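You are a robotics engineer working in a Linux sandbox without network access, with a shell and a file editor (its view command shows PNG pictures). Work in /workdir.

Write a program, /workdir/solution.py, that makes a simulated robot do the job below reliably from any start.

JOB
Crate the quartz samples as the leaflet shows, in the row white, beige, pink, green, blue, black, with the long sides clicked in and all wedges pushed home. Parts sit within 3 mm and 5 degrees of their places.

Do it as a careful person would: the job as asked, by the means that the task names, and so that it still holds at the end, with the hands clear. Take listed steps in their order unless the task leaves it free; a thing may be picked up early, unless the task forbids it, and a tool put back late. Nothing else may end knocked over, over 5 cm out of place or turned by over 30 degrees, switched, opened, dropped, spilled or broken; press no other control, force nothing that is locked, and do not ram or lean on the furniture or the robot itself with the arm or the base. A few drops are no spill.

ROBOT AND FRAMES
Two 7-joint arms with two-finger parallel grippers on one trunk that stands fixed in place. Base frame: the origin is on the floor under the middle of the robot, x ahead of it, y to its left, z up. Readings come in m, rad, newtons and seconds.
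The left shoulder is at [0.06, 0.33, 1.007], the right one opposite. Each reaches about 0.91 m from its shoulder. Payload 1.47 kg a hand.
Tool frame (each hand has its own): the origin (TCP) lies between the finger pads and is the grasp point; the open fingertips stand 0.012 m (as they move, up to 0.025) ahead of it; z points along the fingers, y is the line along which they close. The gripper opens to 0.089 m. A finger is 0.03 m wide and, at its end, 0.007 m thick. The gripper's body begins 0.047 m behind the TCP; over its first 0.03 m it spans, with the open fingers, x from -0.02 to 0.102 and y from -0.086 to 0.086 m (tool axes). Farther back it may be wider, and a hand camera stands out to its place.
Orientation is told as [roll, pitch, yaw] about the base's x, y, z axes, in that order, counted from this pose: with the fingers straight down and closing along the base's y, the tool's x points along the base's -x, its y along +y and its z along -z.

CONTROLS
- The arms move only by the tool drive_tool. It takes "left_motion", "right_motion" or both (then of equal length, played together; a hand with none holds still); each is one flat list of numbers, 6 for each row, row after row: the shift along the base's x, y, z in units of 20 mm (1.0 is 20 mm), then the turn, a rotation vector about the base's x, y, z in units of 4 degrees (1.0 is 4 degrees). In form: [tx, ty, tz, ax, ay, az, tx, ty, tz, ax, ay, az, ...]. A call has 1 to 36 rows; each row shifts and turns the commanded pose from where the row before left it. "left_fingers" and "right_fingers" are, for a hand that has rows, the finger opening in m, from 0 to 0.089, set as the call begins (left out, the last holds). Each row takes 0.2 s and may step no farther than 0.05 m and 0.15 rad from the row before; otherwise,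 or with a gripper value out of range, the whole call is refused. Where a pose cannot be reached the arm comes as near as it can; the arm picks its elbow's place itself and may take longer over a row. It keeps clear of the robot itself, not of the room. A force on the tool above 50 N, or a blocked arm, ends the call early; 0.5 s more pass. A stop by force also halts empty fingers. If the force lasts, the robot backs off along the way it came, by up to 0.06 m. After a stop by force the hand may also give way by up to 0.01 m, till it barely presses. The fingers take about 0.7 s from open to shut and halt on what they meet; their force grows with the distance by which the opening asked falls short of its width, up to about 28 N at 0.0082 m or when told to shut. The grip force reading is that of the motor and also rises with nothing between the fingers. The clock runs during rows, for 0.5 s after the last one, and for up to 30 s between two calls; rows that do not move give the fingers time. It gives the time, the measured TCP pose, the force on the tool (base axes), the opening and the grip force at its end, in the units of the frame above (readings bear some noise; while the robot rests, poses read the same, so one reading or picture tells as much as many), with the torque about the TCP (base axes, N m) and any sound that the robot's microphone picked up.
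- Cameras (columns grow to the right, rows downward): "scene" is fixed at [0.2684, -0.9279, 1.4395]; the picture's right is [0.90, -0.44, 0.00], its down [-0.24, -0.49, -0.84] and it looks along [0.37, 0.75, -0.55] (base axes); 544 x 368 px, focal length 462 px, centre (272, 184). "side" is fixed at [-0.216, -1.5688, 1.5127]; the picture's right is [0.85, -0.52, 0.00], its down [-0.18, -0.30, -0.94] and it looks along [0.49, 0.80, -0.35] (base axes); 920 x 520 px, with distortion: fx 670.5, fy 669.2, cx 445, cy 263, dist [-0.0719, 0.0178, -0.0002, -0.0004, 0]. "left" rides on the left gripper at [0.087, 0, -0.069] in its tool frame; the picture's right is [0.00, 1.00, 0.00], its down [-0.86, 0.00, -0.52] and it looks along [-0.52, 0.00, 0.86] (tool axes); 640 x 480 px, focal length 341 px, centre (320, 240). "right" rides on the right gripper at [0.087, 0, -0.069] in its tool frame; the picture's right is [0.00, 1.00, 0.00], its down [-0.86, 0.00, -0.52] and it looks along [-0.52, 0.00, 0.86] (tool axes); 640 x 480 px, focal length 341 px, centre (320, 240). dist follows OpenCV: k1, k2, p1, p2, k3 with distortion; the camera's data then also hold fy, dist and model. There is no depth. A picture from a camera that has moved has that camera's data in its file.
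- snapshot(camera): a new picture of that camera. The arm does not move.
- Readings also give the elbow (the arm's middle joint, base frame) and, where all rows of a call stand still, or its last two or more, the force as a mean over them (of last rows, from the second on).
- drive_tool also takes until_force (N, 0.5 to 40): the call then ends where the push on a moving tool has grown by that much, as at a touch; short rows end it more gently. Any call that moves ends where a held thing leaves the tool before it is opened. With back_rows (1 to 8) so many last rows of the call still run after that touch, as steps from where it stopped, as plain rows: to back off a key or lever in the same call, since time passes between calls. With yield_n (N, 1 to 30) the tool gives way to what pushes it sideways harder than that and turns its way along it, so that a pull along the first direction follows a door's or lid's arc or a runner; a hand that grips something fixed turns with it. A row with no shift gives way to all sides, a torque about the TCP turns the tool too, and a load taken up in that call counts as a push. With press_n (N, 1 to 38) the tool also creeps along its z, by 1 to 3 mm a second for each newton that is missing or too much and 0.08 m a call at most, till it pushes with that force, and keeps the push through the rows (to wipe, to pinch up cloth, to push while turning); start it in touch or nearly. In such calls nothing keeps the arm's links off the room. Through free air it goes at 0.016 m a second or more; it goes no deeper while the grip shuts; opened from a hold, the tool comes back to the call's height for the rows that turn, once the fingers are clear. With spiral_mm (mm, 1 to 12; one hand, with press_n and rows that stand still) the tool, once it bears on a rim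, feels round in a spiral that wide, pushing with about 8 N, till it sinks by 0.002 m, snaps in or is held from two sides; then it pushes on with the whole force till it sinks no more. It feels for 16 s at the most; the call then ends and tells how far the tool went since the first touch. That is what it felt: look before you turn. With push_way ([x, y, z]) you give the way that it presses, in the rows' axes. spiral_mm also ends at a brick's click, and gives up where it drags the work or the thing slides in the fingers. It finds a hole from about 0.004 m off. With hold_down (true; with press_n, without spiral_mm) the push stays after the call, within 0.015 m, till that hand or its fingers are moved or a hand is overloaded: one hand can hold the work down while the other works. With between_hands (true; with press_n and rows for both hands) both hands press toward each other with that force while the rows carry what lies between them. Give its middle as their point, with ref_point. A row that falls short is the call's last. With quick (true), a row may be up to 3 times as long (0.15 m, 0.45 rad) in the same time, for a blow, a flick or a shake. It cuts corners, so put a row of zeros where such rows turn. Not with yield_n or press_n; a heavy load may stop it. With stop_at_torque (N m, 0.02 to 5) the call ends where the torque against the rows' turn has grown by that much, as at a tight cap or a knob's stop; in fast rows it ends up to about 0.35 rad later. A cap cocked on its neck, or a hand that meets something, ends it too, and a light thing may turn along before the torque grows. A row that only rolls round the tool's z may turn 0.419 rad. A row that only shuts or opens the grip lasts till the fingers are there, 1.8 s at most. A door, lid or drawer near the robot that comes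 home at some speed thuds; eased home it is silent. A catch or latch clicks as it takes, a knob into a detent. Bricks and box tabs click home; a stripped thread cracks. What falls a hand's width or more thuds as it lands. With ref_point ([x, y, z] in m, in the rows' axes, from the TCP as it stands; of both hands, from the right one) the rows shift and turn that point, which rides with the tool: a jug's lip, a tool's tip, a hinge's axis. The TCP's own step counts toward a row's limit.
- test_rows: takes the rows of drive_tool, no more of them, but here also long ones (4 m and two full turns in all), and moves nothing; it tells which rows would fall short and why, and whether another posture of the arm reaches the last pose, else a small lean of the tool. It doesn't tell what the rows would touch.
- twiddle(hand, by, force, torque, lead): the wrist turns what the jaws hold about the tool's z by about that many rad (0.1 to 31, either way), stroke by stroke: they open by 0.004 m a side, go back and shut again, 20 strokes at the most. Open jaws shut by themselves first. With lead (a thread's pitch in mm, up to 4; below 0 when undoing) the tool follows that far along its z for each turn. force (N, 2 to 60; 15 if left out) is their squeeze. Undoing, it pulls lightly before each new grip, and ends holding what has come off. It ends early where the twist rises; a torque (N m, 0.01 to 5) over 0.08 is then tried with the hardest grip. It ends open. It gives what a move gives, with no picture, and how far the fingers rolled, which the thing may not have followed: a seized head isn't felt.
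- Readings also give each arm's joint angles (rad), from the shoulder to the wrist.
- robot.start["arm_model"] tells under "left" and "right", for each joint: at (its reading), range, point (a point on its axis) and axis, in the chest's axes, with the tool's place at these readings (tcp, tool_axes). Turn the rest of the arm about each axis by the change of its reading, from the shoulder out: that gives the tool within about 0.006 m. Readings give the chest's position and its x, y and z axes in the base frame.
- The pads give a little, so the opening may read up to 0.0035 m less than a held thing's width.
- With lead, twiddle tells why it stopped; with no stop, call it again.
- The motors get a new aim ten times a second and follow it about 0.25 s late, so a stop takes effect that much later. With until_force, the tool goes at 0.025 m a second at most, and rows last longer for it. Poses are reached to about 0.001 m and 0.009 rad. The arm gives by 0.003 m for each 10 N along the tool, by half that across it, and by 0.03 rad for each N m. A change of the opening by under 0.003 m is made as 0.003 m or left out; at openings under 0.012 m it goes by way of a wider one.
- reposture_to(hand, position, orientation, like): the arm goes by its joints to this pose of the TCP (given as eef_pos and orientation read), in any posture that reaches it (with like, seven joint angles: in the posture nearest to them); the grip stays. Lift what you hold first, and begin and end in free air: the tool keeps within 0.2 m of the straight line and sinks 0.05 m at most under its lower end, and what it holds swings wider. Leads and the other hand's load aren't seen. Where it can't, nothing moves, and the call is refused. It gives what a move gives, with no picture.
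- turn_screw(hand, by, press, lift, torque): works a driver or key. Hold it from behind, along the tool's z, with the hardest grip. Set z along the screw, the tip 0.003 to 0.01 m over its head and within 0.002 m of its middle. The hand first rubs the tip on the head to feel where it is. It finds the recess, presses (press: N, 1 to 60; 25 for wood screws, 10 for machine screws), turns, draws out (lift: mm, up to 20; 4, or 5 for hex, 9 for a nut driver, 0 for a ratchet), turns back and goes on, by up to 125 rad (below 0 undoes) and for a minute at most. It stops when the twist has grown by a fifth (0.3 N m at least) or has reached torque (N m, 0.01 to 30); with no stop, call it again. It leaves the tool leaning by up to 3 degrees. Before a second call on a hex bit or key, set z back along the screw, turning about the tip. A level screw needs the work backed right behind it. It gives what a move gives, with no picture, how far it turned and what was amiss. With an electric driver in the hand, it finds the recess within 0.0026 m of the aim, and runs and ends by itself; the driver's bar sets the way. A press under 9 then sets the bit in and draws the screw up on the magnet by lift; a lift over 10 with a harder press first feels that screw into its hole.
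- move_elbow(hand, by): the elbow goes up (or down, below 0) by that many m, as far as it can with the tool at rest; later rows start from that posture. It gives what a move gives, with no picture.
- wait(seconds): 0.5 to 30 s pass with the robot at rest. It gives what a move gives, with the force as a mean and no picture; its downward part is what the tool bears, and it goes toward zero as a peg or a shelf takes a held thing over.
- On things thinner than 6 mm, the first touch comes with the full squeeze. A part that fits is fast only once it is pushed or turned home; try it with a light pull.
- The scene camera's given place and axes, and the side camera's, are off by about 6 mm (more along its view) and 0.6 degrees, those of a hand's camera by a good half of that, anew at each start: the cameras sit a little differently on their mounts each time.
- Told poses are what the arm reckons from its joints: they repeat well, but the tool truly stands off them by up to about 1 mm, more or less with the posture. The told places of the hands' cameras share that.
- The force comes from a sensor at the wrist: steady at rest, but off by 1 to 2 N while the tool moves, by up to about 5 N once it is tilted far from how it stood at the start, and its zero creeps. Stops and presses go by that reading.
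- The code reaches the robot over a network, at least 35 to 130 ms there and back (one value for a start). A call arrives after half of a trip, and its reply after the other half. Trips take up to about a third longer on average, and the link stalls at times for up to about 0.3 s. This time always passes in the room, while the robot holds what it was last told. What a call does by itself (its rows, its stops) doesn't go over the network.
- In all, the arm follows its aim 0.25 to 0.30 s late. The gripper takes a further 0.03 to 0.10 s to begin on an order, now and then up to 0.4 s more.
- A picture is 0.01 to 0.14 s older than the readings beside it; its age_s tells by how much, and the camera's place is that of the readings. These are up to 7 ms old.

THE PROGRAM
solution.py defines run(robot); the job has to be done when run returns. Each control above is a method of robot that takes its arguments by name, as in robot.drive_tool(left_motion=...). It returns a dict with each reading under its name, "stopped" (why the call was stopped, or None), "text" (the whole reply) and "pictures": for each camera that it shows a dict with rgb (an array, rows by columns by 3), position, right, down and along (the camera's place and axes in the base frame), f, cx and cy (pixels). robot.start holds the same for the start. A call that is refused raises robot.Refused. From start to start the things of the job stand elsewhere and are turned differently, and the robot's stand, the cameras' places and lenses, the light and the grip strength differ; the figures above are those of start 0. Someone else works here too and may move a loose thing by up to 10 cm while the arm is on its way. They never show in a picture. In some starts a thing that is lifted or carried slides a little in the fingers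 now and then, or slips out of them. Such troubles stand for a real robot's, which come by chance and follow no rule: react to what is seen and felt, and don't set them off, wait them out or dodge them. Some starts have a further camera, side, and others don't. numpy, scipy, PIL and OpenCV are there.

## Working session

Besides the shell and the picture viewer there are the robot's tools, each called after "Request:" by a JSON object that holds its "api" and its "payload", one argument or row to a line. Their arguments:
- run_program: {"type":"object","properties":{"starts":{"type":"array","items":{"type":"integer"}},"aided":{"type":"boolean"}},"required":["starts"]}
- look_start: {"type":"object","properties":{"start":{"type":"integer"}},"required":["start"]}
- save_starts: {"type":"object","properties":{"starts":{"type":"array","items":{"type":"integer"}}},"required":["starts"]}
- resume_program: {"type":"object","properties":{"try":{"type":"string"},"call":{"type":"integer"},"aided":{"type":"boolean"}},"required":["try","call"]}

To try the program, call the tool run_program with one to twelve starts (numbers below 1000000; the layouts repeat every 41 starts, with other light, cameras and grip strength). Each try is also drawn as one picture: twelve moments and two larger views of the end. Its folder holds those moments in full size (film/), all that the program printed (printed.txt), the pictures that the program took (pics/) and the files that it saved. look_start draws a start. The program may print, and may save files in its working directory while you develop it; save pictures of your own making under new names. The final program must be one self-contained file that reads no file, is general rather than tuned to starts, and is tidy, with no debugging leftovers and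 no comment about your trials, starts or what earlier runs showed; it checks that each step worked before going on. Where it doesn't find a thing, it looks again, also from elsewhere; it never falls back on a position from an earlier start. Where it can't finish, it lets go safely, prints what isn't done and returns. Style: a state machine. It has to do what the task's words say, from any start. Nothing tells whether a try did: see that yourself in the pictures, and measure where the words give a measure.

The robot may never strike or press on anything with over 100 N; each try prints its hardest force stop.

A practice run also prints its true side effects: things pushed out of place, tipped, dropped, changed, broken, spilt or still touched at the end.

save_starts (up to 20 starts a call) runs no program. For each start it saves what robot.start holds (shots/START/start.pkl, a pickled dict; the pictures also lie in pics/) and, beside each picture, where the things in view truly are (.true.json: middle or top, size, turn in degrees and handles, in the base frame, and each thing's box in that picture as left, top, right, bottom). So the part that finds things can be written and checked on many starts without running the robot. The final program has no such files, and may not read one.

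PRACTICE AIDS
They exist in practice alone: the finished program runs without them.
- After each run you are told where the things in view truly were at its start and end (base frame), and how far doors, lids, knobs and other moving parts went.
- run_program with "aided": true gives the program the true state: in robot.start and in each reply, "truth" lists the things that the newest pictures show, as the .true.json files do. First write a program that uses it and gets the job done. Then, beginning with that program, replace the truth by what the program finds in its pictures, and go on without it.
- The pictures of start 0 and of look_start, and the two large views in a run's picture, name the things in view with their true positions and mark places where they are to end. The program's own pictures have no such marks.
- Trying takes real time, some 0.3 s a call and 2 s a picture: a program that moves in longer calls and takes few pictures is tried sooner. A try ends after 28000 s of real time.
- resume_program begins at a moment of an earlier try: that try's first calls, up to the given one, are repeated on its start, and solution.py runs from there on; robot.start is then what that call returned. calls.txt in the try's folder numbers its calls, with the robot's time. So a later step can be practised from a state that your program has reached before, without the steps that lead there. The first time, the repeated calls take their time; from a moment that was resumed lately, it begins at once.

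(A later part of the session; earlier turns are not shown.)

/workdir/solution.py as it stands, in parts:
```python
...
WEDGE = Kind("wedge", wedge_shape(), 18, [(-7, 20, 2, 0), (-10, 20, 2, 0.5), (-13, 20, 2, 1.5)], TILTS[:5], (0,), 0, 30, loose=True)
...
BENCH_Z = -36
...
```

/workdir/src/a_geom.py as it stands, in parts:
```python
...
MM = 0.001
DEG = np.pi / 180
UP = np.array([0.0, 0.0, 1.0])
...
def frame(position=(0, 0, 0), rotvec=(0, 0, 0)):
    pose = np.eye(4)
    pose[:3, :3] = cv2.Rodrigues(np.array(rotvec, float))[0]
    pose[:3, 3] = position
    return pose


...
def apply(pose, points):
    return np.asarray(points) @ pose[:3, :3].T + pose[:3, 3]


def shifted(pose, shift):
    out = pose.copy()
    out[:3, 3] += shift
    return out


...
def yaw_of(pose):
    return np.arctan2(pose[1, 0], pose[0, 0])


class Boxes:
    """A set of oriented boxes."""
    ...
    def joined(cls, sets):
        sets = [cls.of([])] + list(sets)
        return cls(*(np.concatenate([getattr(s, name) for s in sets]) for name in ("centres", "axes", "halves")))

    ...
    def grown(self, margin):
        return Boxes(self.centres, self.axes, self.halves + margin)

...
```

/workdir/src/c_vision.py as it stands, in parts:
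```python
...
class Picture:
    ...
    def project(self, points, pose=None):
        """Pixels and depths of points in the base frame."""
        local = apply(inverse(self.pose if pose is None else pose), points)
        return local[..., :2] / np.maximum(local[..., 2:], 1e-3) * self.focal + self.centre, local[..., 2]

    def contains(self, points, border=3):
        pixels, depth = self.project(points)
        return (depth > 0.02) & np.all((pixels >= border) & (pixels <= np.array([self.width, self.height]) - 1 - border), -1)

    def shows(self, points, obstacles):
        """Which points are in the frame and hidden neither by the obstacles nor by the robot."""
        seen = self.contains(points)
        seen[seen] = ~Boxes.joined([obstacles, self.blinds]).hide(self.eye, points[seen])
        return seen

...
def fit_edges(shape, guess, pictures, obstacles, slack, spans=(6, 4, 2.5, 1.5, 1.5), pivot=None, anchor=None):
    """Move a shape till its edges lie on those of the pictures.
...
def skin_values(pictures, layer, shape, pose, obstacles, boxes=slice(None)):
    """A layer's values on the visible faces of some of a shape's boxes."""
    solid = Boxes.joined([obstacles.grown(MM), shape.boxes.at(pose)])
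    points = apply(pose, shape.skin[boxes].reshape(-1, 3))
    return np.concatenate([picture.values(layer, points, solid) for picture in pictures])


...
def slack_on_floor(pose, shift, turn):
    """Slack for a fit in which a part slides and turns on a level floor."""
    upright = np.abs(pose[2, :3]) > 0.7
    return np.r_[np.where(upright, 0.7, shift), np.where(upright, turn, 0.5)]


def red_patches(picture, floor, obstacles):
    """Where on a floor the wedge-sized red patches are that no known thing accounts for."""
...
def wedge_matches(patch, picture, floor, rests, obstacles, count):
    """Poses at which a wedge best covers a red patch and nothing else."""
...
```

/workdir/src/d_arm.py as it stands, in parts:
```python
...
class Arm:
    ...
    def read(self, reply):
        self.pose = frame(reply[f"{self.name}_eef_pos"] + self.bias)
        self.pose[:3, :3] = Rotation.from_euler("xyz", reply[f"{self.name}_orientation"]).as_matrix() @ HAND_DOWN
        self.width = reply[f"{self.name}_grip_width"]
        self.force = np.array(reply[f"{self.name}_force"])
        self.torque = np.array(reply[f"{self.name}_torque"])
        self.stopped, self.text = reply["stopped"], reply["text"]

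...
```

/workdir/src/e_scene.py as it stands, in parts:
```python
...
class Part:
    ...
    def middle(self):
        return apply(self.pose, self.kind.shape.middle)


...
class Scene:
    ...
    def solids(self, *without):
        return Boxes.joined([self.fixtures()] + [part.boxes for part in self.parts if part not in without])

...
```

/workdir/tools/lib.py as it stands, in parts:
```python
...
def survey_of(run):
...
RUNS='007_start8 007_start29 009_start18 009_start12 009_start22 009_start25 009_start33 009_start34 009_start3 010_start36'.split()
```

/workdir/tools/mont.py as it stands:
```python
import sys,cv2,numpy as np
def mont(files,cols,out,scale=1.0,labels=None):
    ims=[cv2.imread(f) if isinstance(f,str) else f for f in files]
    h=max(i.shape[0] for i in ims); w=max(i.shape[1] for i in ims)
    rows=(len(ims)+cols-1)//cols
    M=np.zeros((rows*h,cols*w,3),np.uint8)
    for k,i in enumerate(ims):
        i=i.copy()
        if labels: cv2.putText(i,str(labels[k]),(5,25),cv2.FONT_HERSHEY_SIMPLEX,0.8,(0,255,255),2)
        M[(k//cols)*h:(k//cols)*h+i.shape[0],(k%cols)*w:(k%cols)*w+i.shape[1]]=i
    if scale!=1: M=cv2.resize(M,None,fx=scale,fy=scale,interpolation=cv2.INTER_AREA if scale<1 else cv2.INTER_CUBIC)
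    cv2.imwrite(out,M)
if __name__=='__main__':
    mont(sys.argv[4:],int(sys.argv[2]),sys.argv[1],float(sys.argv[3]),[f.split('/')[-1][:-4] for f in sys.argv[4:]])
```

```bash
cd /workdir && ls runs/008_start8 runs/008_start8/pics | head -120; tail -c 9000 runs/008_start8/printed.txt; cat tools/t3.py tools/t2.py tools/truth.py src/z_exp1.py
```

```text
runs/008_start8:
calls.txt
film
film.png
ov_025_pre.jpg
ov_039_hover.jpg
ov_047_after.jpg
ov_049_pre.jpg
ov_060_hover.jpg
ov_067_after.jpg
ov_070_pre.jpg
ov_084_hover.jpg
ov_090_after.jpg
ov_093_pre.jpg
ov_107_hover.jpg
ov_115_after.jpg
ov_118_pre.jpg
ov_132_hover.jpg
ov_140_after.jpg
ov_143_pre.jpg
ov_157_hover.jpg
ov_165_after.jpg
ov_168_pre.jpg
ov_182_hover.jpg
ov_190_after.jpg
ov_192_pre.jpg
ov_206_hover.jpg
ov_214_after.jpg
ov_217_pre.jpg
ov_231_hover.jpg
ov_242_after.jpg
ov_244_pre.jpg
ov_259_hover.jpg
ov_269_after.jpg
ov_271_pre.jpg
ov_285_hover.jpg
ov_294_after.jpg
ov_296_pre.jpg
ov_305_hover.jpg
ov_314_after.jpg
ov_316_pre.jpg
ov_326_hover.jpg
ov_335_after.jpg
ov_337_pre.jpg
pics
printed.txt
solution.py

runs/008_start8/pics:
000_left.json
000_left.png
000_right.json
000_right.png
000_scene.json
000_scene.png
000_side.json
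000_side.png
004_left.json
004_left.png
007_left.json
007_left.png
009_left.json
009_left.png
012_left.json
012_left.png
014_left.json
014_left.png
019_right.json
019_right.png
021_right.json
021_right.png
024_right.json
024_right.png
026_right.json
026_right.png
029_right.json
029_right.png
033_left.json
033_left.png
050_left.json
050_left.png
060_left.json
060_left.png
063_left.json
063_left.png
076_left.json
076_left.png
085_left.json
085_left.png
089_right.json
089_right.png
105_right.json
105_right.png
112_right.json
112_right.png
116_left.json
116_left.png
132_left.json
132_left.png
141_left.json
141_left.png
145_right.json
145_right.png
160_right.json
160_right.png
169_right.json
169_right.png
173_left.json
173_left.png
188_left.json
188_left.png
197_left.json
197_left.png
201_right.json
201_right.png
216_right.json
216_right.png
224_right.json
224_right.png
227_right.json
 on the row's line, as far along as the tool got
down [ 0.23 -0.2  50.47 -0.31  0.1   0.22]
   #311 t=543.1 l rows=2 {'press_n': 10, 'spiral_mm': 3, 'push_way': [0, 0, -1]} pos=[522.  124.7 889.8] F=[-1.1, 1.4, 1.2] T=[0.05, 0.06, -0.05] w=8.7 g=27.4 J7=-0.12 stopped in row 2 (left hand): it sank and bears again, or is held from two sides; the commanded pose is now the measured one left joints allow a turn about the tool's z of: [3.316, -3.316] | the left tool went since the first touch: [-0.0028, 0.0004, -0.0003] | stopped in row 2 (left hand): it sank and bears again, or is held from two sides; the commanded pose is now the measured one
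spiral [-1.38  0.47  0.46 -0.07 -0.7   0.33]
   #312 t=544.6 l rows=3 {'left_fingers': 0.014000000000000002} pos=[522.2 124.7 889.8] F=[0.3, -0.3, 0.1] T=[0.05, 0.03, 0.0] w=14.5 g=0.2 J7=-0.12  left joints allow a turn about the tool's z of: [3.316, -3.316]
   #313 t=546.4 l rows=6 {} pos=[522.  124.5 950.3] F=[0.4, -0.2, -0.2] T=[0.03, 0.05, -0.01] w=14.5 g=0.0 J7=-0.08  left joints allow a turn about the tool's z of: [3.316, -3.316]
   #314 snapshot {'camera': 'left'}
after fit [-2.23  0.51  0.02 -0.25 -0.04  0.74] 0.8023769187094363 128 [0.37 0.7  0.41 0.81 0.29 0.11]
===== far batten real 549
plan left 0.5185494704784407 [  0.     0.    26.88 180.     0.     0.  ] 0.036000000000000004
   #315 t=551.2 l rows=12 {'left_fingers': 0.036000000000000004} pos=[574.4 248.8 826.5] F=[0.6, -0.3, 0.0] T=[0.04, 0.09, 0.0] w=36.3 g=0.1 J7=-0.40  left joints allow a turn about the tool's z of: [2.967, -3.665]
   #316 snapshot {'camera': 'left'}
pre fit [-1.09 -1.27 -0.12  0.01 -0.   -0.15] 0.8228604455293418 43 [1.08 0.13 0.66 0.5  0.   0.11]
   #317 t=552.2 l rows=1 {} pos=[574.1 247.8 826.9] F=[0.3, -0.2, 0.1] T=[0.03, 0.04, 0.01] w=36.3 g=0.0 J7=-0.39  left joints allow a turn about the tool's z of: [2.967, -3.665]
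   #318 t=555.4 l rows=13 {'until_force': 6} pos=[574.2 247.8 766.8] F=[0.5, -0.4, 0.3] T=[0.06, 0.08, 0.0] w=36.3 g=0.1 J7=-0.46  left joints allow a turn about the tool's z of: [3.84, -3.665]
   #319 t=557.1 l rows=3 {'left_fingers': 0.0} pos=[574.4 248.2 766.8] F=[0.1, -0.3, 0.1] T=[0.05, 0.02, 0.0] w=12.0 g=27.8 J7=-0.46  left joints allow a turn about the tool's z of: [3.84, -3.665]
grasp off [ 0.48 -0.48 -0.04 -0.41 -0.17  0.08]
   #320 t=557.9 l rows=1 {} pos=[574.2 248.1 772.7] F=[0.5, -0.1, -0.3] T=[0.01, 0.08, -0.01] w=12.0 g=27.7 J7=-0.46  left joints allow a turn about the tool's z of: [3.84, -3.665]
   #321 t=564.3 l rows=28 {} pos=[550.6  17.7 912. ] F=[0.4, -0.1, -0.1] T=[0.01, 0.06, 0.0] w=12.0 g=27.5 J7=-1.35  left joints allow a turn about the tool's z of: [1.92, -4.712]
   #322 t=565.3 l rows=2 {} pos=[549.8  17.9 912.1] F=[0.5, -0.2, -0.3] T=[0.02, 0.08, 0.0] w=12.0 g=27.8 J7=-1.35  left joints allow a turn about the tool's z of: [1.92, -4.712]
   #323 t=566.4 l rows=2 {} pos=[550.1  19.  912. ] F=[0.7, -0.2, -0.1] T=[0.01, 0.1, -0.01] w=12.0 g=27.8 J7=-1.35  left joints allow a turn about the tool's z of: [1.92, -4.712]
   #324 t=567.4 l rows=2 {} pos=[549.6  17.9 912.2] F=[0.5, -0.1, -0.2] T=[0.0, 0.09, -0.01] w=12.0 g=28.2 J7=-1.35  left joints allow a turn about the tool's z of: [1.92, -4.712]
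   #325 t=568.5 l rows=2 {} pos=[550.8  17.4 912. ] F=[0.5, 0.0, -0.2] T=[-0.01, 0.07, -0.01] w=12.0 g=27.3 J7=-1.35  left joints allow a turn about the tool's z of: [1.92, -4.712]
   #326 snapshot {'camera': 'left'}
hand fit [-0.25  0.04 -0.09  0.    0.53 -0.12] 0.9501563482522671 19 [4.   0.19 1.31 0.69 1.36 0.13]
base fit [0. 0. 0. 0. 0. 0.] 0.0 0 [1.  1.  1.  0.  0.  0.3]
   #327 t=569.7 l rows=2 {} pos=[549.9  19.  912.7] F=[0.5, -0.1, -0.1] T=[0.01, 0.08, 0.0] w=12.0 g=28.1 J7=-1.35  left joints allow a turn about the tool's z of: [1.92, -4.712]
   #328 t=570.7 l rows=2 {} pos=[549.5  18.  911.6] F=[0.4, 0.0, -0.3] T=[-0.01, 0.07, -0.01] w=12.0 g=28.0 J7=-1.35  left joints allow a turn about the tool's z of: [1.92, -4.712]
   #329 t=571.8 l rows=2 {} pos=[551.   18.7 912.8] F=[0.7, -0.4, -0.2] T=[0.06, 0.1, 0.0] w=12.0 g=28.0 J7=-1.35  left joints allow a turn about the tool's z of: [1.92, -4.712]
   #330 t=572.8 l rows=2 {} pos=[549.7  18.1 911.5] F=[0.6, -0.2, -0.2] T=[0.02, 0.08, 0.0] w=12.0 g=27.9 J7=-1.35  left joints allow a turn about the tool's z of: [1.92, -4.712]
hover [ 0.06 -0.42 19.41 -0.11 -0.05  0.21]
   #331 t=574.9 l rows=8 {'until_force': 5} pos=[550.1  17.4 897.7] F=[0.5, -0.1, 0.1] T=[-0.01, 0.06, 0.01] w=12.0 g=27.7 J7=-1.35 stopped in row 8 (left hand): the force on the tool changed by as much as was asked; the commanded pose now lies on the row's line, as far along as the tool got left joints allow a turn about the tool's z of: [1.92, -4.712] | stopped in row 8 (left hand): the force on the tool changed by as much as was asked; the commanded pose now lies on the row's line, as far along as the tool got
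down [0.52 0.08 5.62 0.12 0.47 0.5 ]
   #332 t=583.8 l rows=2 {'press_n': 10, 'spiral_mm': 3, 'push_way': [0, 0, -1]} pos=[549.2  19.4 890.5] F=[0.5, 0.0, 0.0] T=[-0.03, 0.07, -0.02] w=12.0 g=28.9 J7=-1.34 stopped in row 2 (left hand): it sank and bears again, or is held from two sides; the commanded pose is now the measured one left joints allow a turn about the tool's z of: [1.92, -4.712] | the left tool went since the first touch: [-0.0006, 0.0022, -0.007] | stopped in row 2 (left hand): it sank and bears again, or is held from two sides; the commanded pose is now the measured one
spiral [-1.75 -0.96 -1.57 -0.18  1.04  0.79]
   #333 t=585.2 l rows=3 {'left_fingers': 0.017} pos=[549.3  19.5 890.5] F=[0.2, -0.2, 0.0] T=[0.03, 0.03, -0.01] w=17.3 g=0.1 J7=-1.34  left joints allow a turn about the tool's z of: [1.92, -4.712]
   #334 t=587.1 l rows=6 {} pos=[549.3  19.3 950.4] F=[0.5, -0.1, -0.3] T=[0.01, 0.08, 0.0] w=17.3 g=0.0 J7=-1.29  left joints allow a turn about the tool's z of: [1.92, -4.712]
   #335 snapshot {'camera': 'left'}
after fit [-0.35 -0.87 -1.36  0.1   0.07  0.95] 0.8851009226516391 42 [2.37 0.26 1.38 1.89 0.72 0.1 ]
===== near batten real 606
plan left 0.7372931922599487 [  0.     0.    26.88   0.   180.     0.  ] 0.028
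   #336 t=594.7 l rows=28 {'left_fingers': 0.028} pos=[548.4 201.1 826.7] F=[0.5, 0.0, 0.1] T=[0.0, 0.08, 0.0] w=28.1 g=0.0 J7=-0.27  left joints allow a turn about the tool's z of: [3.142, -3.491]
   #337 snapshot {'camera': 'left'}
pre fit [ 1.03  0.77 -0.09 -0.01 -0.   -0.1 ] 0.7813486681066236 43 [1.05 0.13 0.66 0.5  0.   0.11]
   #338 t=595.6 l rows=1 {} pos=[546.4 200.4 826.9] F=[0.6, 0.0, 0.0] T=[-0.02, 0.09, 0.0] w=28.1 g=0.1 J7=-0.27  left joints allow a turn about the tool's z of: [3.142, -3.491]
   #339 t=598.8 l rows=13 {'until_force': 6} pos=[547.  199.8 779.9] F=[0.4, -0.2, 0.9] T=[0.01, 0.07, -0.01] w=28.3 g=0.1 J7=-0.31 stopped in row 13 (left hand): the force on the tool changed by as much as was asked; the commanded pose now lies on the row's line, as far along as the tool got left joints allow a turn about the tool's z of: [4.014, -3.491] | stopped in row 13 (left hand): the force on the tool changed by as much as was asked; the commanded pose now lies on the row's line, as far along as the tool got
   #340 t=600.0 l rows=3 {} pos=[548.7 198.  770.9] F=[1.4, -3.0, 6.5] T=[-0.06, 0.14, 0.01] w=30.4 g=2.5 J7=-0.33  left joints allow a turn about the tool's z of: [4.014, -3.491]
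   #341 t=601.6 l rows=2 {} pos=[547.  200.1 766.6] F=[1.4, -3.2, 8.8] T=[0.03, 0.03, -0.07] w=31.5 g=11.3 J7=-0.33  left joints allow a turn about the tool's z of: [4.014, -3.491]
   #342 t=603.1 l rows=3 {'left_fingers': 0.0} pos=[547.  200.2 767. ] F=[0.8, -3.2, 9.9] T=[0.01, 0.03, 0.06] w=31.3 g=21.4 J7=-0.33  left joints allow a turn about the tool's z of: [4.014, -3.491]
grasp off [ 0.01 -0.01 -0.21  0.11  0.29 -0.03]
   #343 t=604.8 l rows=1 {} pos=[546.8 200.4 775.9] F=[-2.4, -3.1, 15.2] T=[-0.07, 0.26, 0.1] w=10.3 g=26.9 J7=-0.33  left joints allow a turn about the tool's z of: [4.014, -3.491]
   #344 t=606.2 l rows=35 {} pos=[532.3 206.6 796.7] F=[0.7, 0.1, 0.2] T=[-0.01, 0.1, 0.0] w=0.0 g=0.1 J7=-0.28 stopped in row 4 (left hand): the held thing left the tool; the commanded pose is now the measured one left joints allow a turn about the tool's z of: [3.316, -3.491] | stopped in row 4 (left hand): the held thing left the tool; the commanded pose is now the measured one
Traceback (most recent call last):
  File "solution.py", line 1187, in run
    job.travel(arm,hover@arm.grasp); arm.settle(hover@arm.grasp,inverse(arm.grasp)[:3,3])
    ~~~~~~~~~~^^^^^^^^^^^^^^^^^^^^^
  File "solution.py", line 1067, in travel
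    raise Trouble(f"stopped on the way: {arm.stopped}")
<run_path>.Trouble: stopped on the way: stopped in row 4 (left hand): the held thing left the tool; the commanded pose is now the measured one
exec(open('/workdir/tools/lib.py').read())
ims=[]
for run in RUNS:
    sc,pics,tr=survey_of(run); t=time.time()
    P=sc.station[:3,3]; fl=P[2]+BENCH_Z*MM
    region=(P[0]-0.28,P[0]+0.3,P[1]-0.6,P[1]+0.6,fl)
    def rel(p): return np.round(np.r_[(p[:3,3]-P)[:2]*1000,yaw_of(p)/DEG],1)
    for kind,n,step in((LID,2,2),(BATTEN,5,1.5)):
        ob=sc.solids().grown(0.002); t=time.time()
        c=outline_matches(kind.shape,np.eye(4),pics,region,ob,np.arange(0,180,step)*DEG,n); t1=time.time()-t
        fits=[fit_edges(kind.shape,g,pics,sc.solids(),slack_on_floor(g,4,2)) for g in c]
        print(run,kind.name,[(rel(f.pose).tolist(),round(f.share,2),f.count) for f in fits],round(t1,1),round(time.time()-t,1))
        if kind is LID: sc.parts.append(Part(LID,fits[0].pose))
    print('   true',[(p.kind.name,np.round(np.r_[(p.pose[:3,3]-tr.station[:3,3])[:2]*1000,yaw_of(p.pose)/DEG]).tolist()) for p in tr.parts if p.kind in(LID,BATTEN)])
exec(open('/workdir/tools/lib.py').read())
def desc(pl):
    g=pl.grip.pose; z=g[:3,2]
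    return f"{pl.arm.name[0]}{np.degrees(np.arctan2(z[0],-z[2])):.0f}/{pl.cost:.1f}"
for s in map(int,sys.argv[1:]):
    sc=true_scene(s); R=robot_of(s); arms=[Arm(R,n) for n in('left','right')]; out=[]; t=time.time()
    for seat in leaflet_steps():
        cands=[p for p in sc.parts if p.kind is seat.kind and p.colour==seat.colour and not p.seated]
        if not cands: continue
        plans=[pl for p in cands for pl in [plan_seating(sc,arms,p,seat)] if pl]
        if plans:
            pl=min(plans,key=lambda p:p.cost); p=pl.part; o=desc(pl)
            hand=Boxes.joined([hand_boxes(pl.grip.width),p.kind.shape.boxes.at(inverse(pl.grip.pose))])
            t1=time.time(); w=Router(pl.arm,hand,sc.obstacles(p),pl.lifted,shifted(pl.goal,pl.entry)@pl.grip.pose).find()
            if w is None: o+='!ROUTE'
            elif time.time()-t1>1: o+=f'({time.time()-t1:.0f}s)'
        else: p=cands[0]; o='NONE'
        out.append(seat.kind.name[:2]+':'+o); p.pose=sc.station@seat.place; p.seated=True
    print(s,sc.station[:2,3],*out,f'{time.time()-t:.0f}s',flush=True)
import json,glob,numpy as np
def truth(s):
    th={}
    for f in glob.glob(f'/workdir/shots/{s%41}/pics/*.true.json'):
        for t in json.load(open(f))['things']: th[(t['name'],tuple(t['centre']))]=t
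    o=np.array(sorted(k[1] for k in th if 'comb' in k[0])[0])
    return np.array([o[0]+0.175,o[1],0.776]),list(th.values())
import pickle, time
np.set_printoptions(precision=4, suppress=True, linewidth=160)
def run(robot):
    t=time.time()
    job = Job(Spy(robot))
    tr=job.travel
    def travel(arm,goal,fingers=None):
        print('goal',mmdeg(arm.coordinates(goal)),'roll',arm.roll(goal)/DEG,'from',mmdeg(arm.coordinates(arm.pose)))
        try: tr(arm,goal,fingers)
        except Trouble as e: print(e,mmdeg(np.r_[step_between(arm.pose,goal)]),arm.text)
    job.travel=travel
    job.find_base()
    print('base', job.scene.station[:3,3])
    left,right=job.arms
    job.park(right)
    job.calibrate(left)
    job.survey(left,[(-70,160),(140,130),(120,430),(-70,450)])
    job.park(left)
    job.calibrate(right)
    job.survey(right,[(-70,-140),(150,-130),(20,-430)])
    job.park(right)
    for a in job.arms: print(a.name, offset_from(np.eye(4),a.mount)*1000, a.station[:3,3]*1000, yaw_of(a.station)/DEG)
    pickle.dump({a.name:(a.mount,a.station) for a in job.arms},open('cal.pkl','wb'))
    print('time',time.time()-t)
```

View /workdir/start0/pics/000_scene.png

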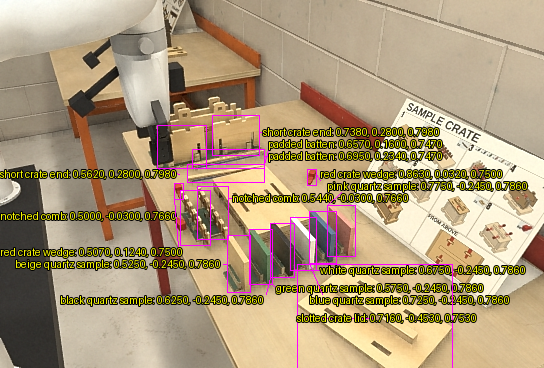

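```bash
cd /workdir && ls runs/009_start18/pics/*.png | wc -l; python3 tools/mont.py view/m.png 4 0.6 $(ls runs/009_start18/pics/*_left.png runs/009_start18/pics/*_right.png | sort | tail -n +3)
```

```text
21
```

View /workdir/view/m.png

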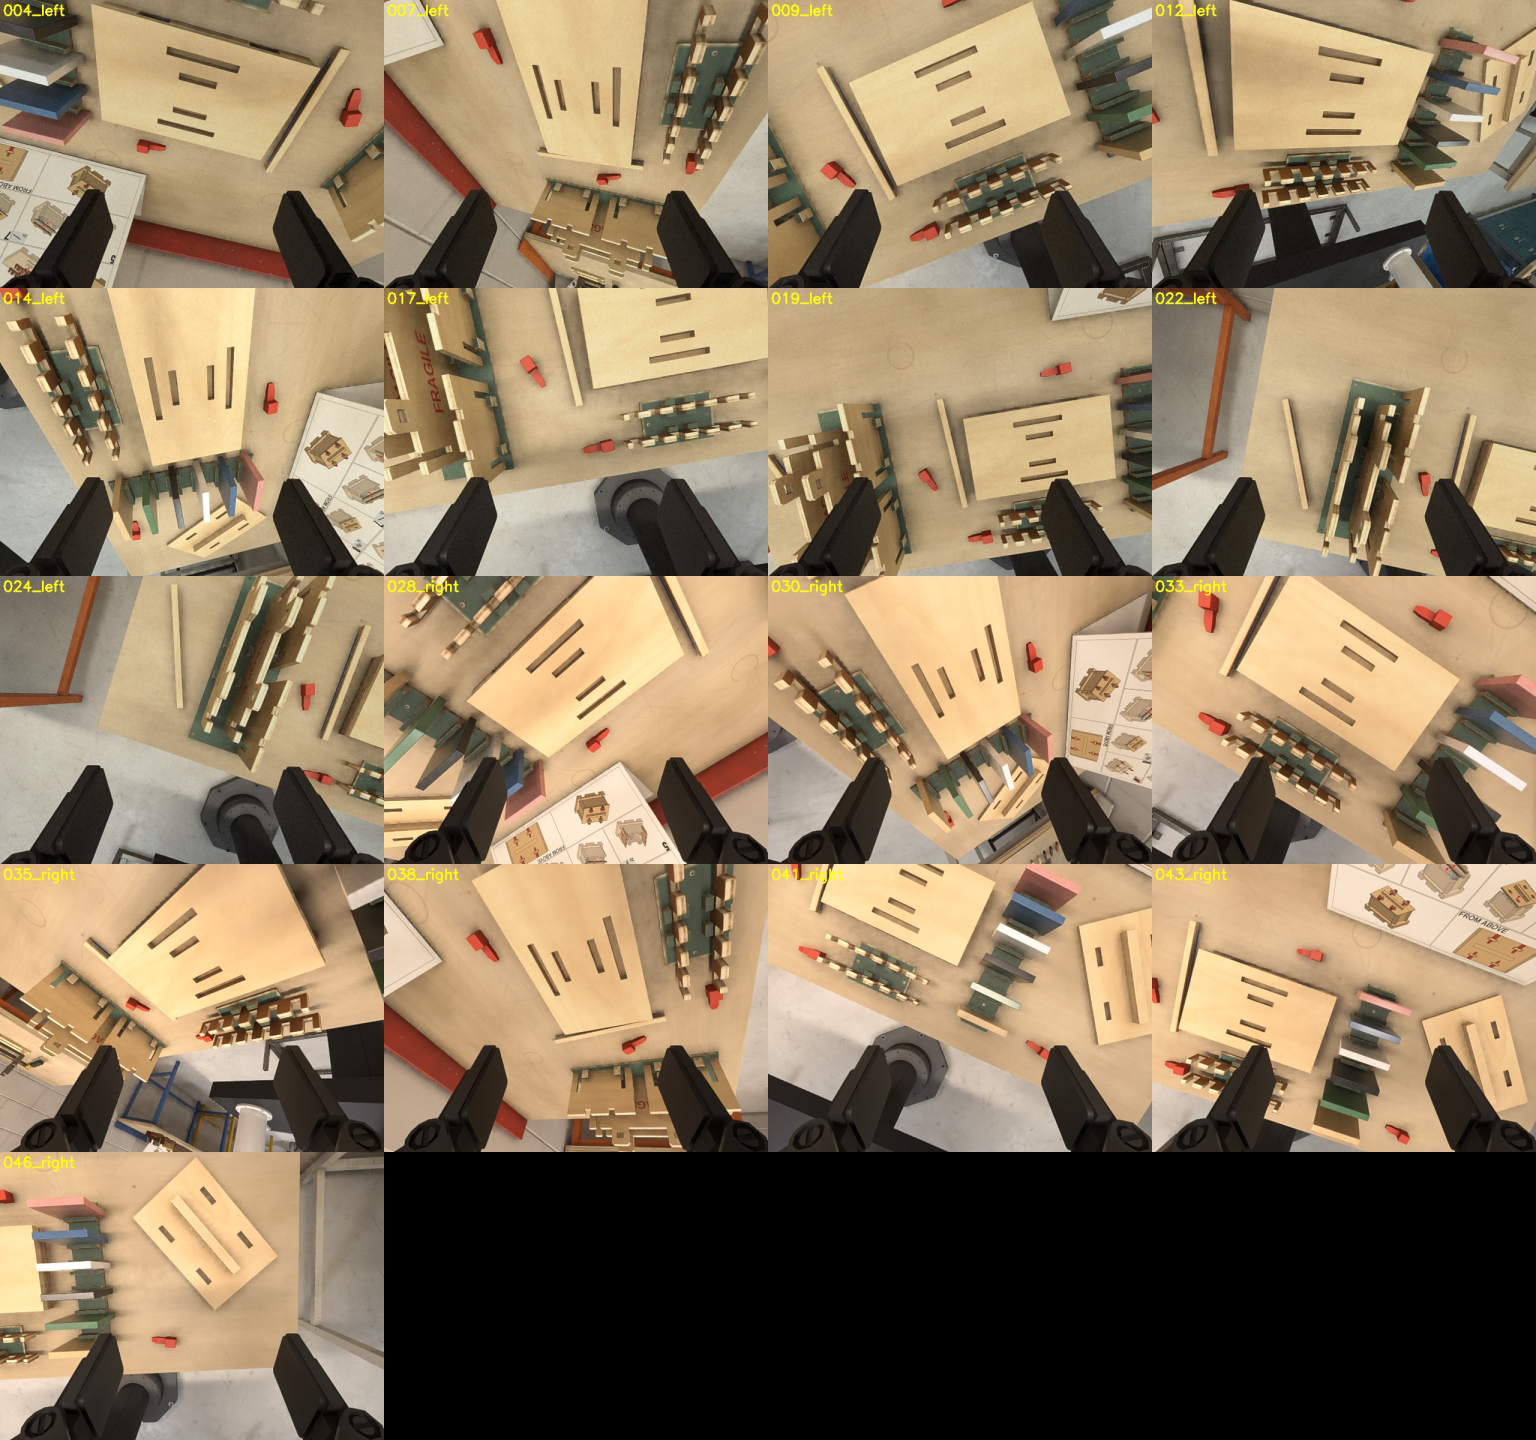

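```bash
cd /workdir && cat > tools/t4.py <<'EOF'
exec(open('/workdir/tools/lib.py').read())
def resting(shape, rotvec):
    pose=frame(rotvec=np.array(rotvec)*DEG)
    return shifted(pose,-apply(pose,shape.corners)[:,2].min()*UP)
rests=[resting(WEDGE.shape,r) for r in((0,0,0),(90,0,0),(-90,0,0),(180,0,0),(0,-90,0))]
ims=[]
for run in (sys.argv[1:] or RUNS):
    sc,pics,tr=survey_of(run); t=time.time()
    P=sc.station[:3,3]; fl=P[2]+BENCH_Z*MM
    def rel(p): return np.round(np.r_[(p[:3,3]-P)[:2]*1000,yaw_of(p)/DEG],1)
    ob=sc.solids().grown(0.002)
    bench=Boxes.joined([sc.solids().grown(0.001)])
    found=[]
    for pic in pics:
        for patch in red_patches(pic,fl,bench):
            m=patch.mean(0)-P
            if not(-0.28<m[0]<0.36 and abs(m[1])<0.65): continue
            if any(np.linalg.norm(apply(f.pose,WEDGE.shape.middle)-patch.mean(0))<0.02 for f,_,_ in found if _>0.8 and f.share>0.5): continue
            best=None
            for g in wedge_matches(patch,pic,fl,rests,bench,4):
                f=fit_edges(WEDGE.shape,g,pics,sc.solids(),slack_on_floor(g,4,10))
                if best is None or f.share>best.share: best=f
            red=skin_values(pics,'red',WEDGE.shape,best.pose,sc.solids())
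            found.append((best,red.mean() if len(red) else 0,len(red)))
    print(run,round(time.time()-t,1))
    for f,r,n in found: print('    ',rel(f.pose),'up',f.pose[2,:3].round(0),round(f.share,2),f.count,round(r,2),n)
    print('   true',[np.round(np.r_[(p.pose[:3,3]-tr.station[:3,3])[:2]*1000,yaw_of(p.pose)/DEG]).tolist() for p in tr.parts if p.kind is WEDGE])
EOF
python3 tools/t4.py
```

```text
007_start8 2.7
     [-164.5  126.6    0.6] up [0. 0. 1.] 0.68 1089 0.5 724
     [-165.4  181.2  -85.2] up [-0.  0.  1.] 0.2 1068 0.32 724
     [-157.5  237.6    1.4] up [ 1. -0. -0.] 0.31 659 0.32 520
     [-207.6 -172.4   19.5] up [1. 0. 0.] 0.37 699 0.21 477
     [-165.1  169.7   86. ] up [-0.  0.  1.] 0.66 866 0.42 583
     [-147.8  238.4    2.6] up [-0.  0.  1.] 0.68 777 0.46 523
     [-213.  -181.9   59.8] up [ 0. -0. -1.] 0.44 976 0.27 623
     [-207.7 -172.5   30.2] up [1. 0. 0.] 0.38 742 0.21 477
     [-212.9 -181.6   60.9] up [-0.  0.  1.] 0.7 1010 0.23 719
     [-176.   125.1   12.7] up [ 0. -0. -1.] 0.16 1148 0.35 684
     [-166.8  147.   -65.2] up [0. 1. 0.] 0.15 1094 0.35 630
   true [[-148.0, 238.0, 3.0], [-165.0, 127.0, 1.0], [-165.0, 170.0, 86.0]]
007_start29 2.0
     [200.1  77.  -43.5] up [-0.  0.  1.] 0.61 824 0.62 518
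     [-167.6  140.5  -98.3] up [-0.  0. -1.] 0.19 1001 0.42 587
     [-144.6 -133.    11.6] up [ 0.  0. -1.] 0.38 1189 0.38 709
     [-170.9  127.8   70. ] up [-0.  0.  1.] 0.65 920 0.48 607
     [-144.  -132.5   21.5] up [ 0.  0. -1.] 0.3 1193 0.39 736
     [-123.6 -125.8 -166.2] up [0. 0. 1.] 0.2 1025 0.37 628
     [-144.4 -132.8   10.6] up [ 0. -0.  1.] 0.66 1179 0.41 767
     [112.2 466.   97.7] up [-0.  0.  1.] 0.73 150 0.35 107
   true [[200.0, 77.0, -43.0], [-171.0, 128.0, 71.0], [-144.0, -133.0, 10.0]]
009_start18 2.2
     [ -18.4  222.9 -157.8] up [-0.  1. -0.] 0.39 1058 0.49 653
     [141.3 -69.6  94.1] up [-0. -0.  1.] 0.61 975 0.58 665
     [-176.   124.8   94.3] up [-0.  0.  1.] 0.58 822 0.52 521
     [ -22.3  229.4 -144.1] up [ 0.  0. -1.] 0.31 1059 0.52 634
     [ -21.8  229.6 -156.9] up [-0. -0.  1.] 0.57 1070 0.47 718
     [-177.3  114.4  -83.4] up [ 1. -0.  0.] 0.19 1013 0.34 648
     [-162.5 -371.    79.6] up [-0. -0. -1.] 0.46 406 0.58 245
     [-157.7 -350.1 -106.3] up [-0.  0. -1.] 0.27 348 0.48 190
     [-162.6 -371.    78.8] up [-0. -0. -1.] 0.46 393 0.58 245
     [-162.3 -371.    82. ] up [-0.  0.  1.] 0.66 429 0.41 295
   true [[-21.0, 230.0, -157.0], [-176.0, 126.0, 94.0], [141.0, -70.0, 94.0], [-162.0, -371.0, 82.0]]
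009_start12 1.3
     [ 39.4 176.6 174. ] up [-0.  0. -1.] 0.45 1235 0.49 774
     [ 39.3 176.7 173.4] up [ 0. -0.  1.] 0.69 1139 0.61 764
     [-182.5  185.4   87.7] up [-0. -0.  1.] 0.68 798 0.55 513
     [-193.  -154.9  171.1] up [-0. -0.  1.] 0.62 875 0.45 568
     [ 49.8 437.2  95.3] up [ 1. -0. -0.] 0.35 191 0.63 138
     [ 31.8 435.2   5. ] up [-0.  0.  1.] 0.8 143 0.49 127
   true [[-183.0, 186.0, 88.0], [32.0, 435.0, 5.0], [39.0, 176.0, 173.0]]
009_start22 1.0
     [-103.9   30.8   86.9] up [-0. -0.  1.] 0.69 994 0.51 665
     [-156.6  177.  -133.4] up [-0.  0.  1.] 0.63 881 0.65 588
     [-123.2 -143.4  175.5] up [-0.  0.  1.] 0.67 947 0.65 621
     [ -85.7  505.9 -132.3] up [ 0. -0.  1.] 0.76 183 0.54 136
   true [[-156.0, 178.0, -134.0], [-86.0, 506.0, -133.0], [-124.0, -142.0, 176.0]]
009_start25 1.7
     [-44.4 217.8 114.1] up [-0.  0.  1.] 0.6 797 0.53 500
     [-194.   231.4  -91.2] up [ 0.  0. -1.] 0.43 744 0.68 470
     [-216.2 -204.7   87.6] up [1. 0. 0.] 0.26 461 0.36 321
     [-194.   231.4  -91.1] up [ 0.  0. -1.] 0.43 744 0.68 470
     [-210.8 -214.   -52.1] up [-0. -0.  1.] 0.61 415 0.58 237
     [ -15.4  509.8 -115.1] up [ 0. -0.  1.] 0.17 254 0.42 161
     [-194.6  231.9  -95.4] up [ 0. -0.  1.] 0.58 774 0.63 540
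     [ -25.7  491.7 -124.5] up [0. 0. 1.] 0.68 187 0.51 135
   true [[-27.0, 491.0, -124.0], [-195.0, 231.0, -96.0], [-45.0, 217.0, 114.0]]
009_start33 2.0
     [-123.3  172.7   10.3] up [ 1.  0. -0.] 0.17 986 0.36 615
     [150.6 158.8 137.4] up [ 0. -0.  1.] 0.63 928 0.67 607
     [-138.2  192.5  -37.8] up [0. 0. 1.] 0.65 1020 0.55 721
     [-203.8 -226.5  -42.7] up [ 0. -0. -1.] 0.21 366 0.36 219
     [-195.9 -243.4   97. ] up [-0. -0. -1.] 0.25 484 0.42 305
     [ 64.2 474.3   9.5] up [-0.  1. -0.] 0.3 189 0.24 135
     [ 67.4 464.1  98.2] up [ 0. -0.  1.] 0.74 180 0.55 124
     [-195.  -246.5   95.7] up [-0. -0. -1.] 0.23 444 0.5 298
     [-208.9 -225.2   28.7] up [ 0.  0. -1.] 0.15 480 0.22 267
     [-193.3 -252.7  108.8] up [-0.  0.  1.] 0.6 452 0.53 314
   true [[66.0, 464.0, 98.0], [-139.0, 192.0, -37.0], [150.0, 159.0, 137.0]]
009_start34 1.3
     [ 59.2 165.  169.6] up [-0. -0. -1.] 0.41 1119 0.48 721
     [-138.2  248.6 -150.2] up [ 1. -0. -0.] 0.28 586 0.39 372
     [ 59.3 164.8 168.2] up [-0.  0.  1.] 0.63 1078 0.58 742
     [-207.3 -185.1   75.3] up [0. 0. 1.] 0.69 729 0.54 522
     [-145.2  241.7 -131. ] up [-0.  0.  1.] 0.58 676 0.56 467
     [-73.4 467.1 152.9] up [ 1. -0. -0.] 0.4 201 0.29 135
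   true [[-82.0, 468.0, -1.0], [60.0, 165.0, 168.0], [-145.0, 242.0, -131.0]]
009_start3 2.3
     [-105.3  126.4 -166.5] up [ 0.  1. -0.] 0.19 1159 0.25 696
     [-127.1  132.2  101.9] up [ 0.  0. -1.] 0.41 971 0.41 619
     [-199.7 -141.4  -99.9] up [-0. -0.  1.] 0.56 707 0.32 457
     [-127.2  132.   103. ] up [-0.  0.  1.] 0.56 892 0.47 581
     [-210.4  -77.    81.3] up [0. 0. 1.] 0.55 536 0.39 334
     [-189.3 -134.3 -102.5] up [-0.  1. -0.] 0.27 837 0.33 520
     [ 121.3  482.  -171.8] up [ 0. -0.  1.] 0.2 166 0.62 114
     [ 86.5 473.6  20.1] up [-0. -0. -1.] 0.45 163 0.37 114
     [ 75.5 469.5  -9.4] up [ 1. -0. -0.] 0.35 181 0.2 123
   true [[86.0, 473.0, 22.0], [-127.0, 130.0, 104.0], [-210.0, -78.0, 81.0]]
010_start36 2.1
     [ -96.7  166.  -167.7] up [-0.  1.  0.] 0.24 1086 0.47 695
     [-120.4  170.1 -166.1] up [-0. -0.  1.] 0.68 1055 0.6 685
     [-138.8  247.8 -110.3] up [ 0.  0. -1.] 0.2 775 0.45 507
     [-228.    26.1   43. ] up [ 1. -0.  0.] 0.14 578 0.19 357
     [-134.6  256.1 -120.1] up [-0. -0.  1.] 0.62 750 0.57 531
     [-232.6   -5.2  103.7] up [-0. -0.  1.] 0.65 526 0.56 347
     [-200.1 -272.4   46.3] up [-0.  0.  1.] 0.14 280 0.15 187
     [-192.2 -300.1   91.9] up [ 0. -0. -1.] 0.44 366 0.63 219
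     [-192.2 -300.1   91.9] up [ 0. -0. -1.] 0.45 366 0.63 219
     [-192.6 -300.3   95.7] up [-0.  0.  1.] 0.67 387 0.53 237
   true [[-232.0, -5.0, 105.0], [-134.0, 256.0, -121.0], [-120.0, 170.0, -166.0]]
```

```bash
cd /workdir && cat > tools/t5.py <<'EOF'
exec(open('/workdir/tools/lib.py').read())
rows=[]
for run in RUNS:
    sc,pics,tr=survey_of(run)
    w=[p for p in tr.parts if p.kind is WEDGE][0]
    row=[]
    for pic in pics:
        if pic.shows(w.middle[None],sc.solids()).all() and pic.contains(w.middle[None],40).all() and len(row)<6:
            u,v=pic.project(w.middle)[0].astype(int)
            crop=pic.rgb[v-36:v+36,u-36:u+36,::-1]; m=np.dstack([pic.red[v-36:v+36,u-36:u+36]*255]*3).astype(np.uint8)
            row.append(cv2.resize(np.hstack([crop,m]),None,fx=1.6,fy=1.6))
    while len(row)<6: row.append(np.zeros_like(row[0]))
    rows.append(np.hstack(row))
cv2.imwrite('/workdir/view/m.png',np.vstack(rows))
EOF
python3 tools/t5.py
```

```text
(no output)
```

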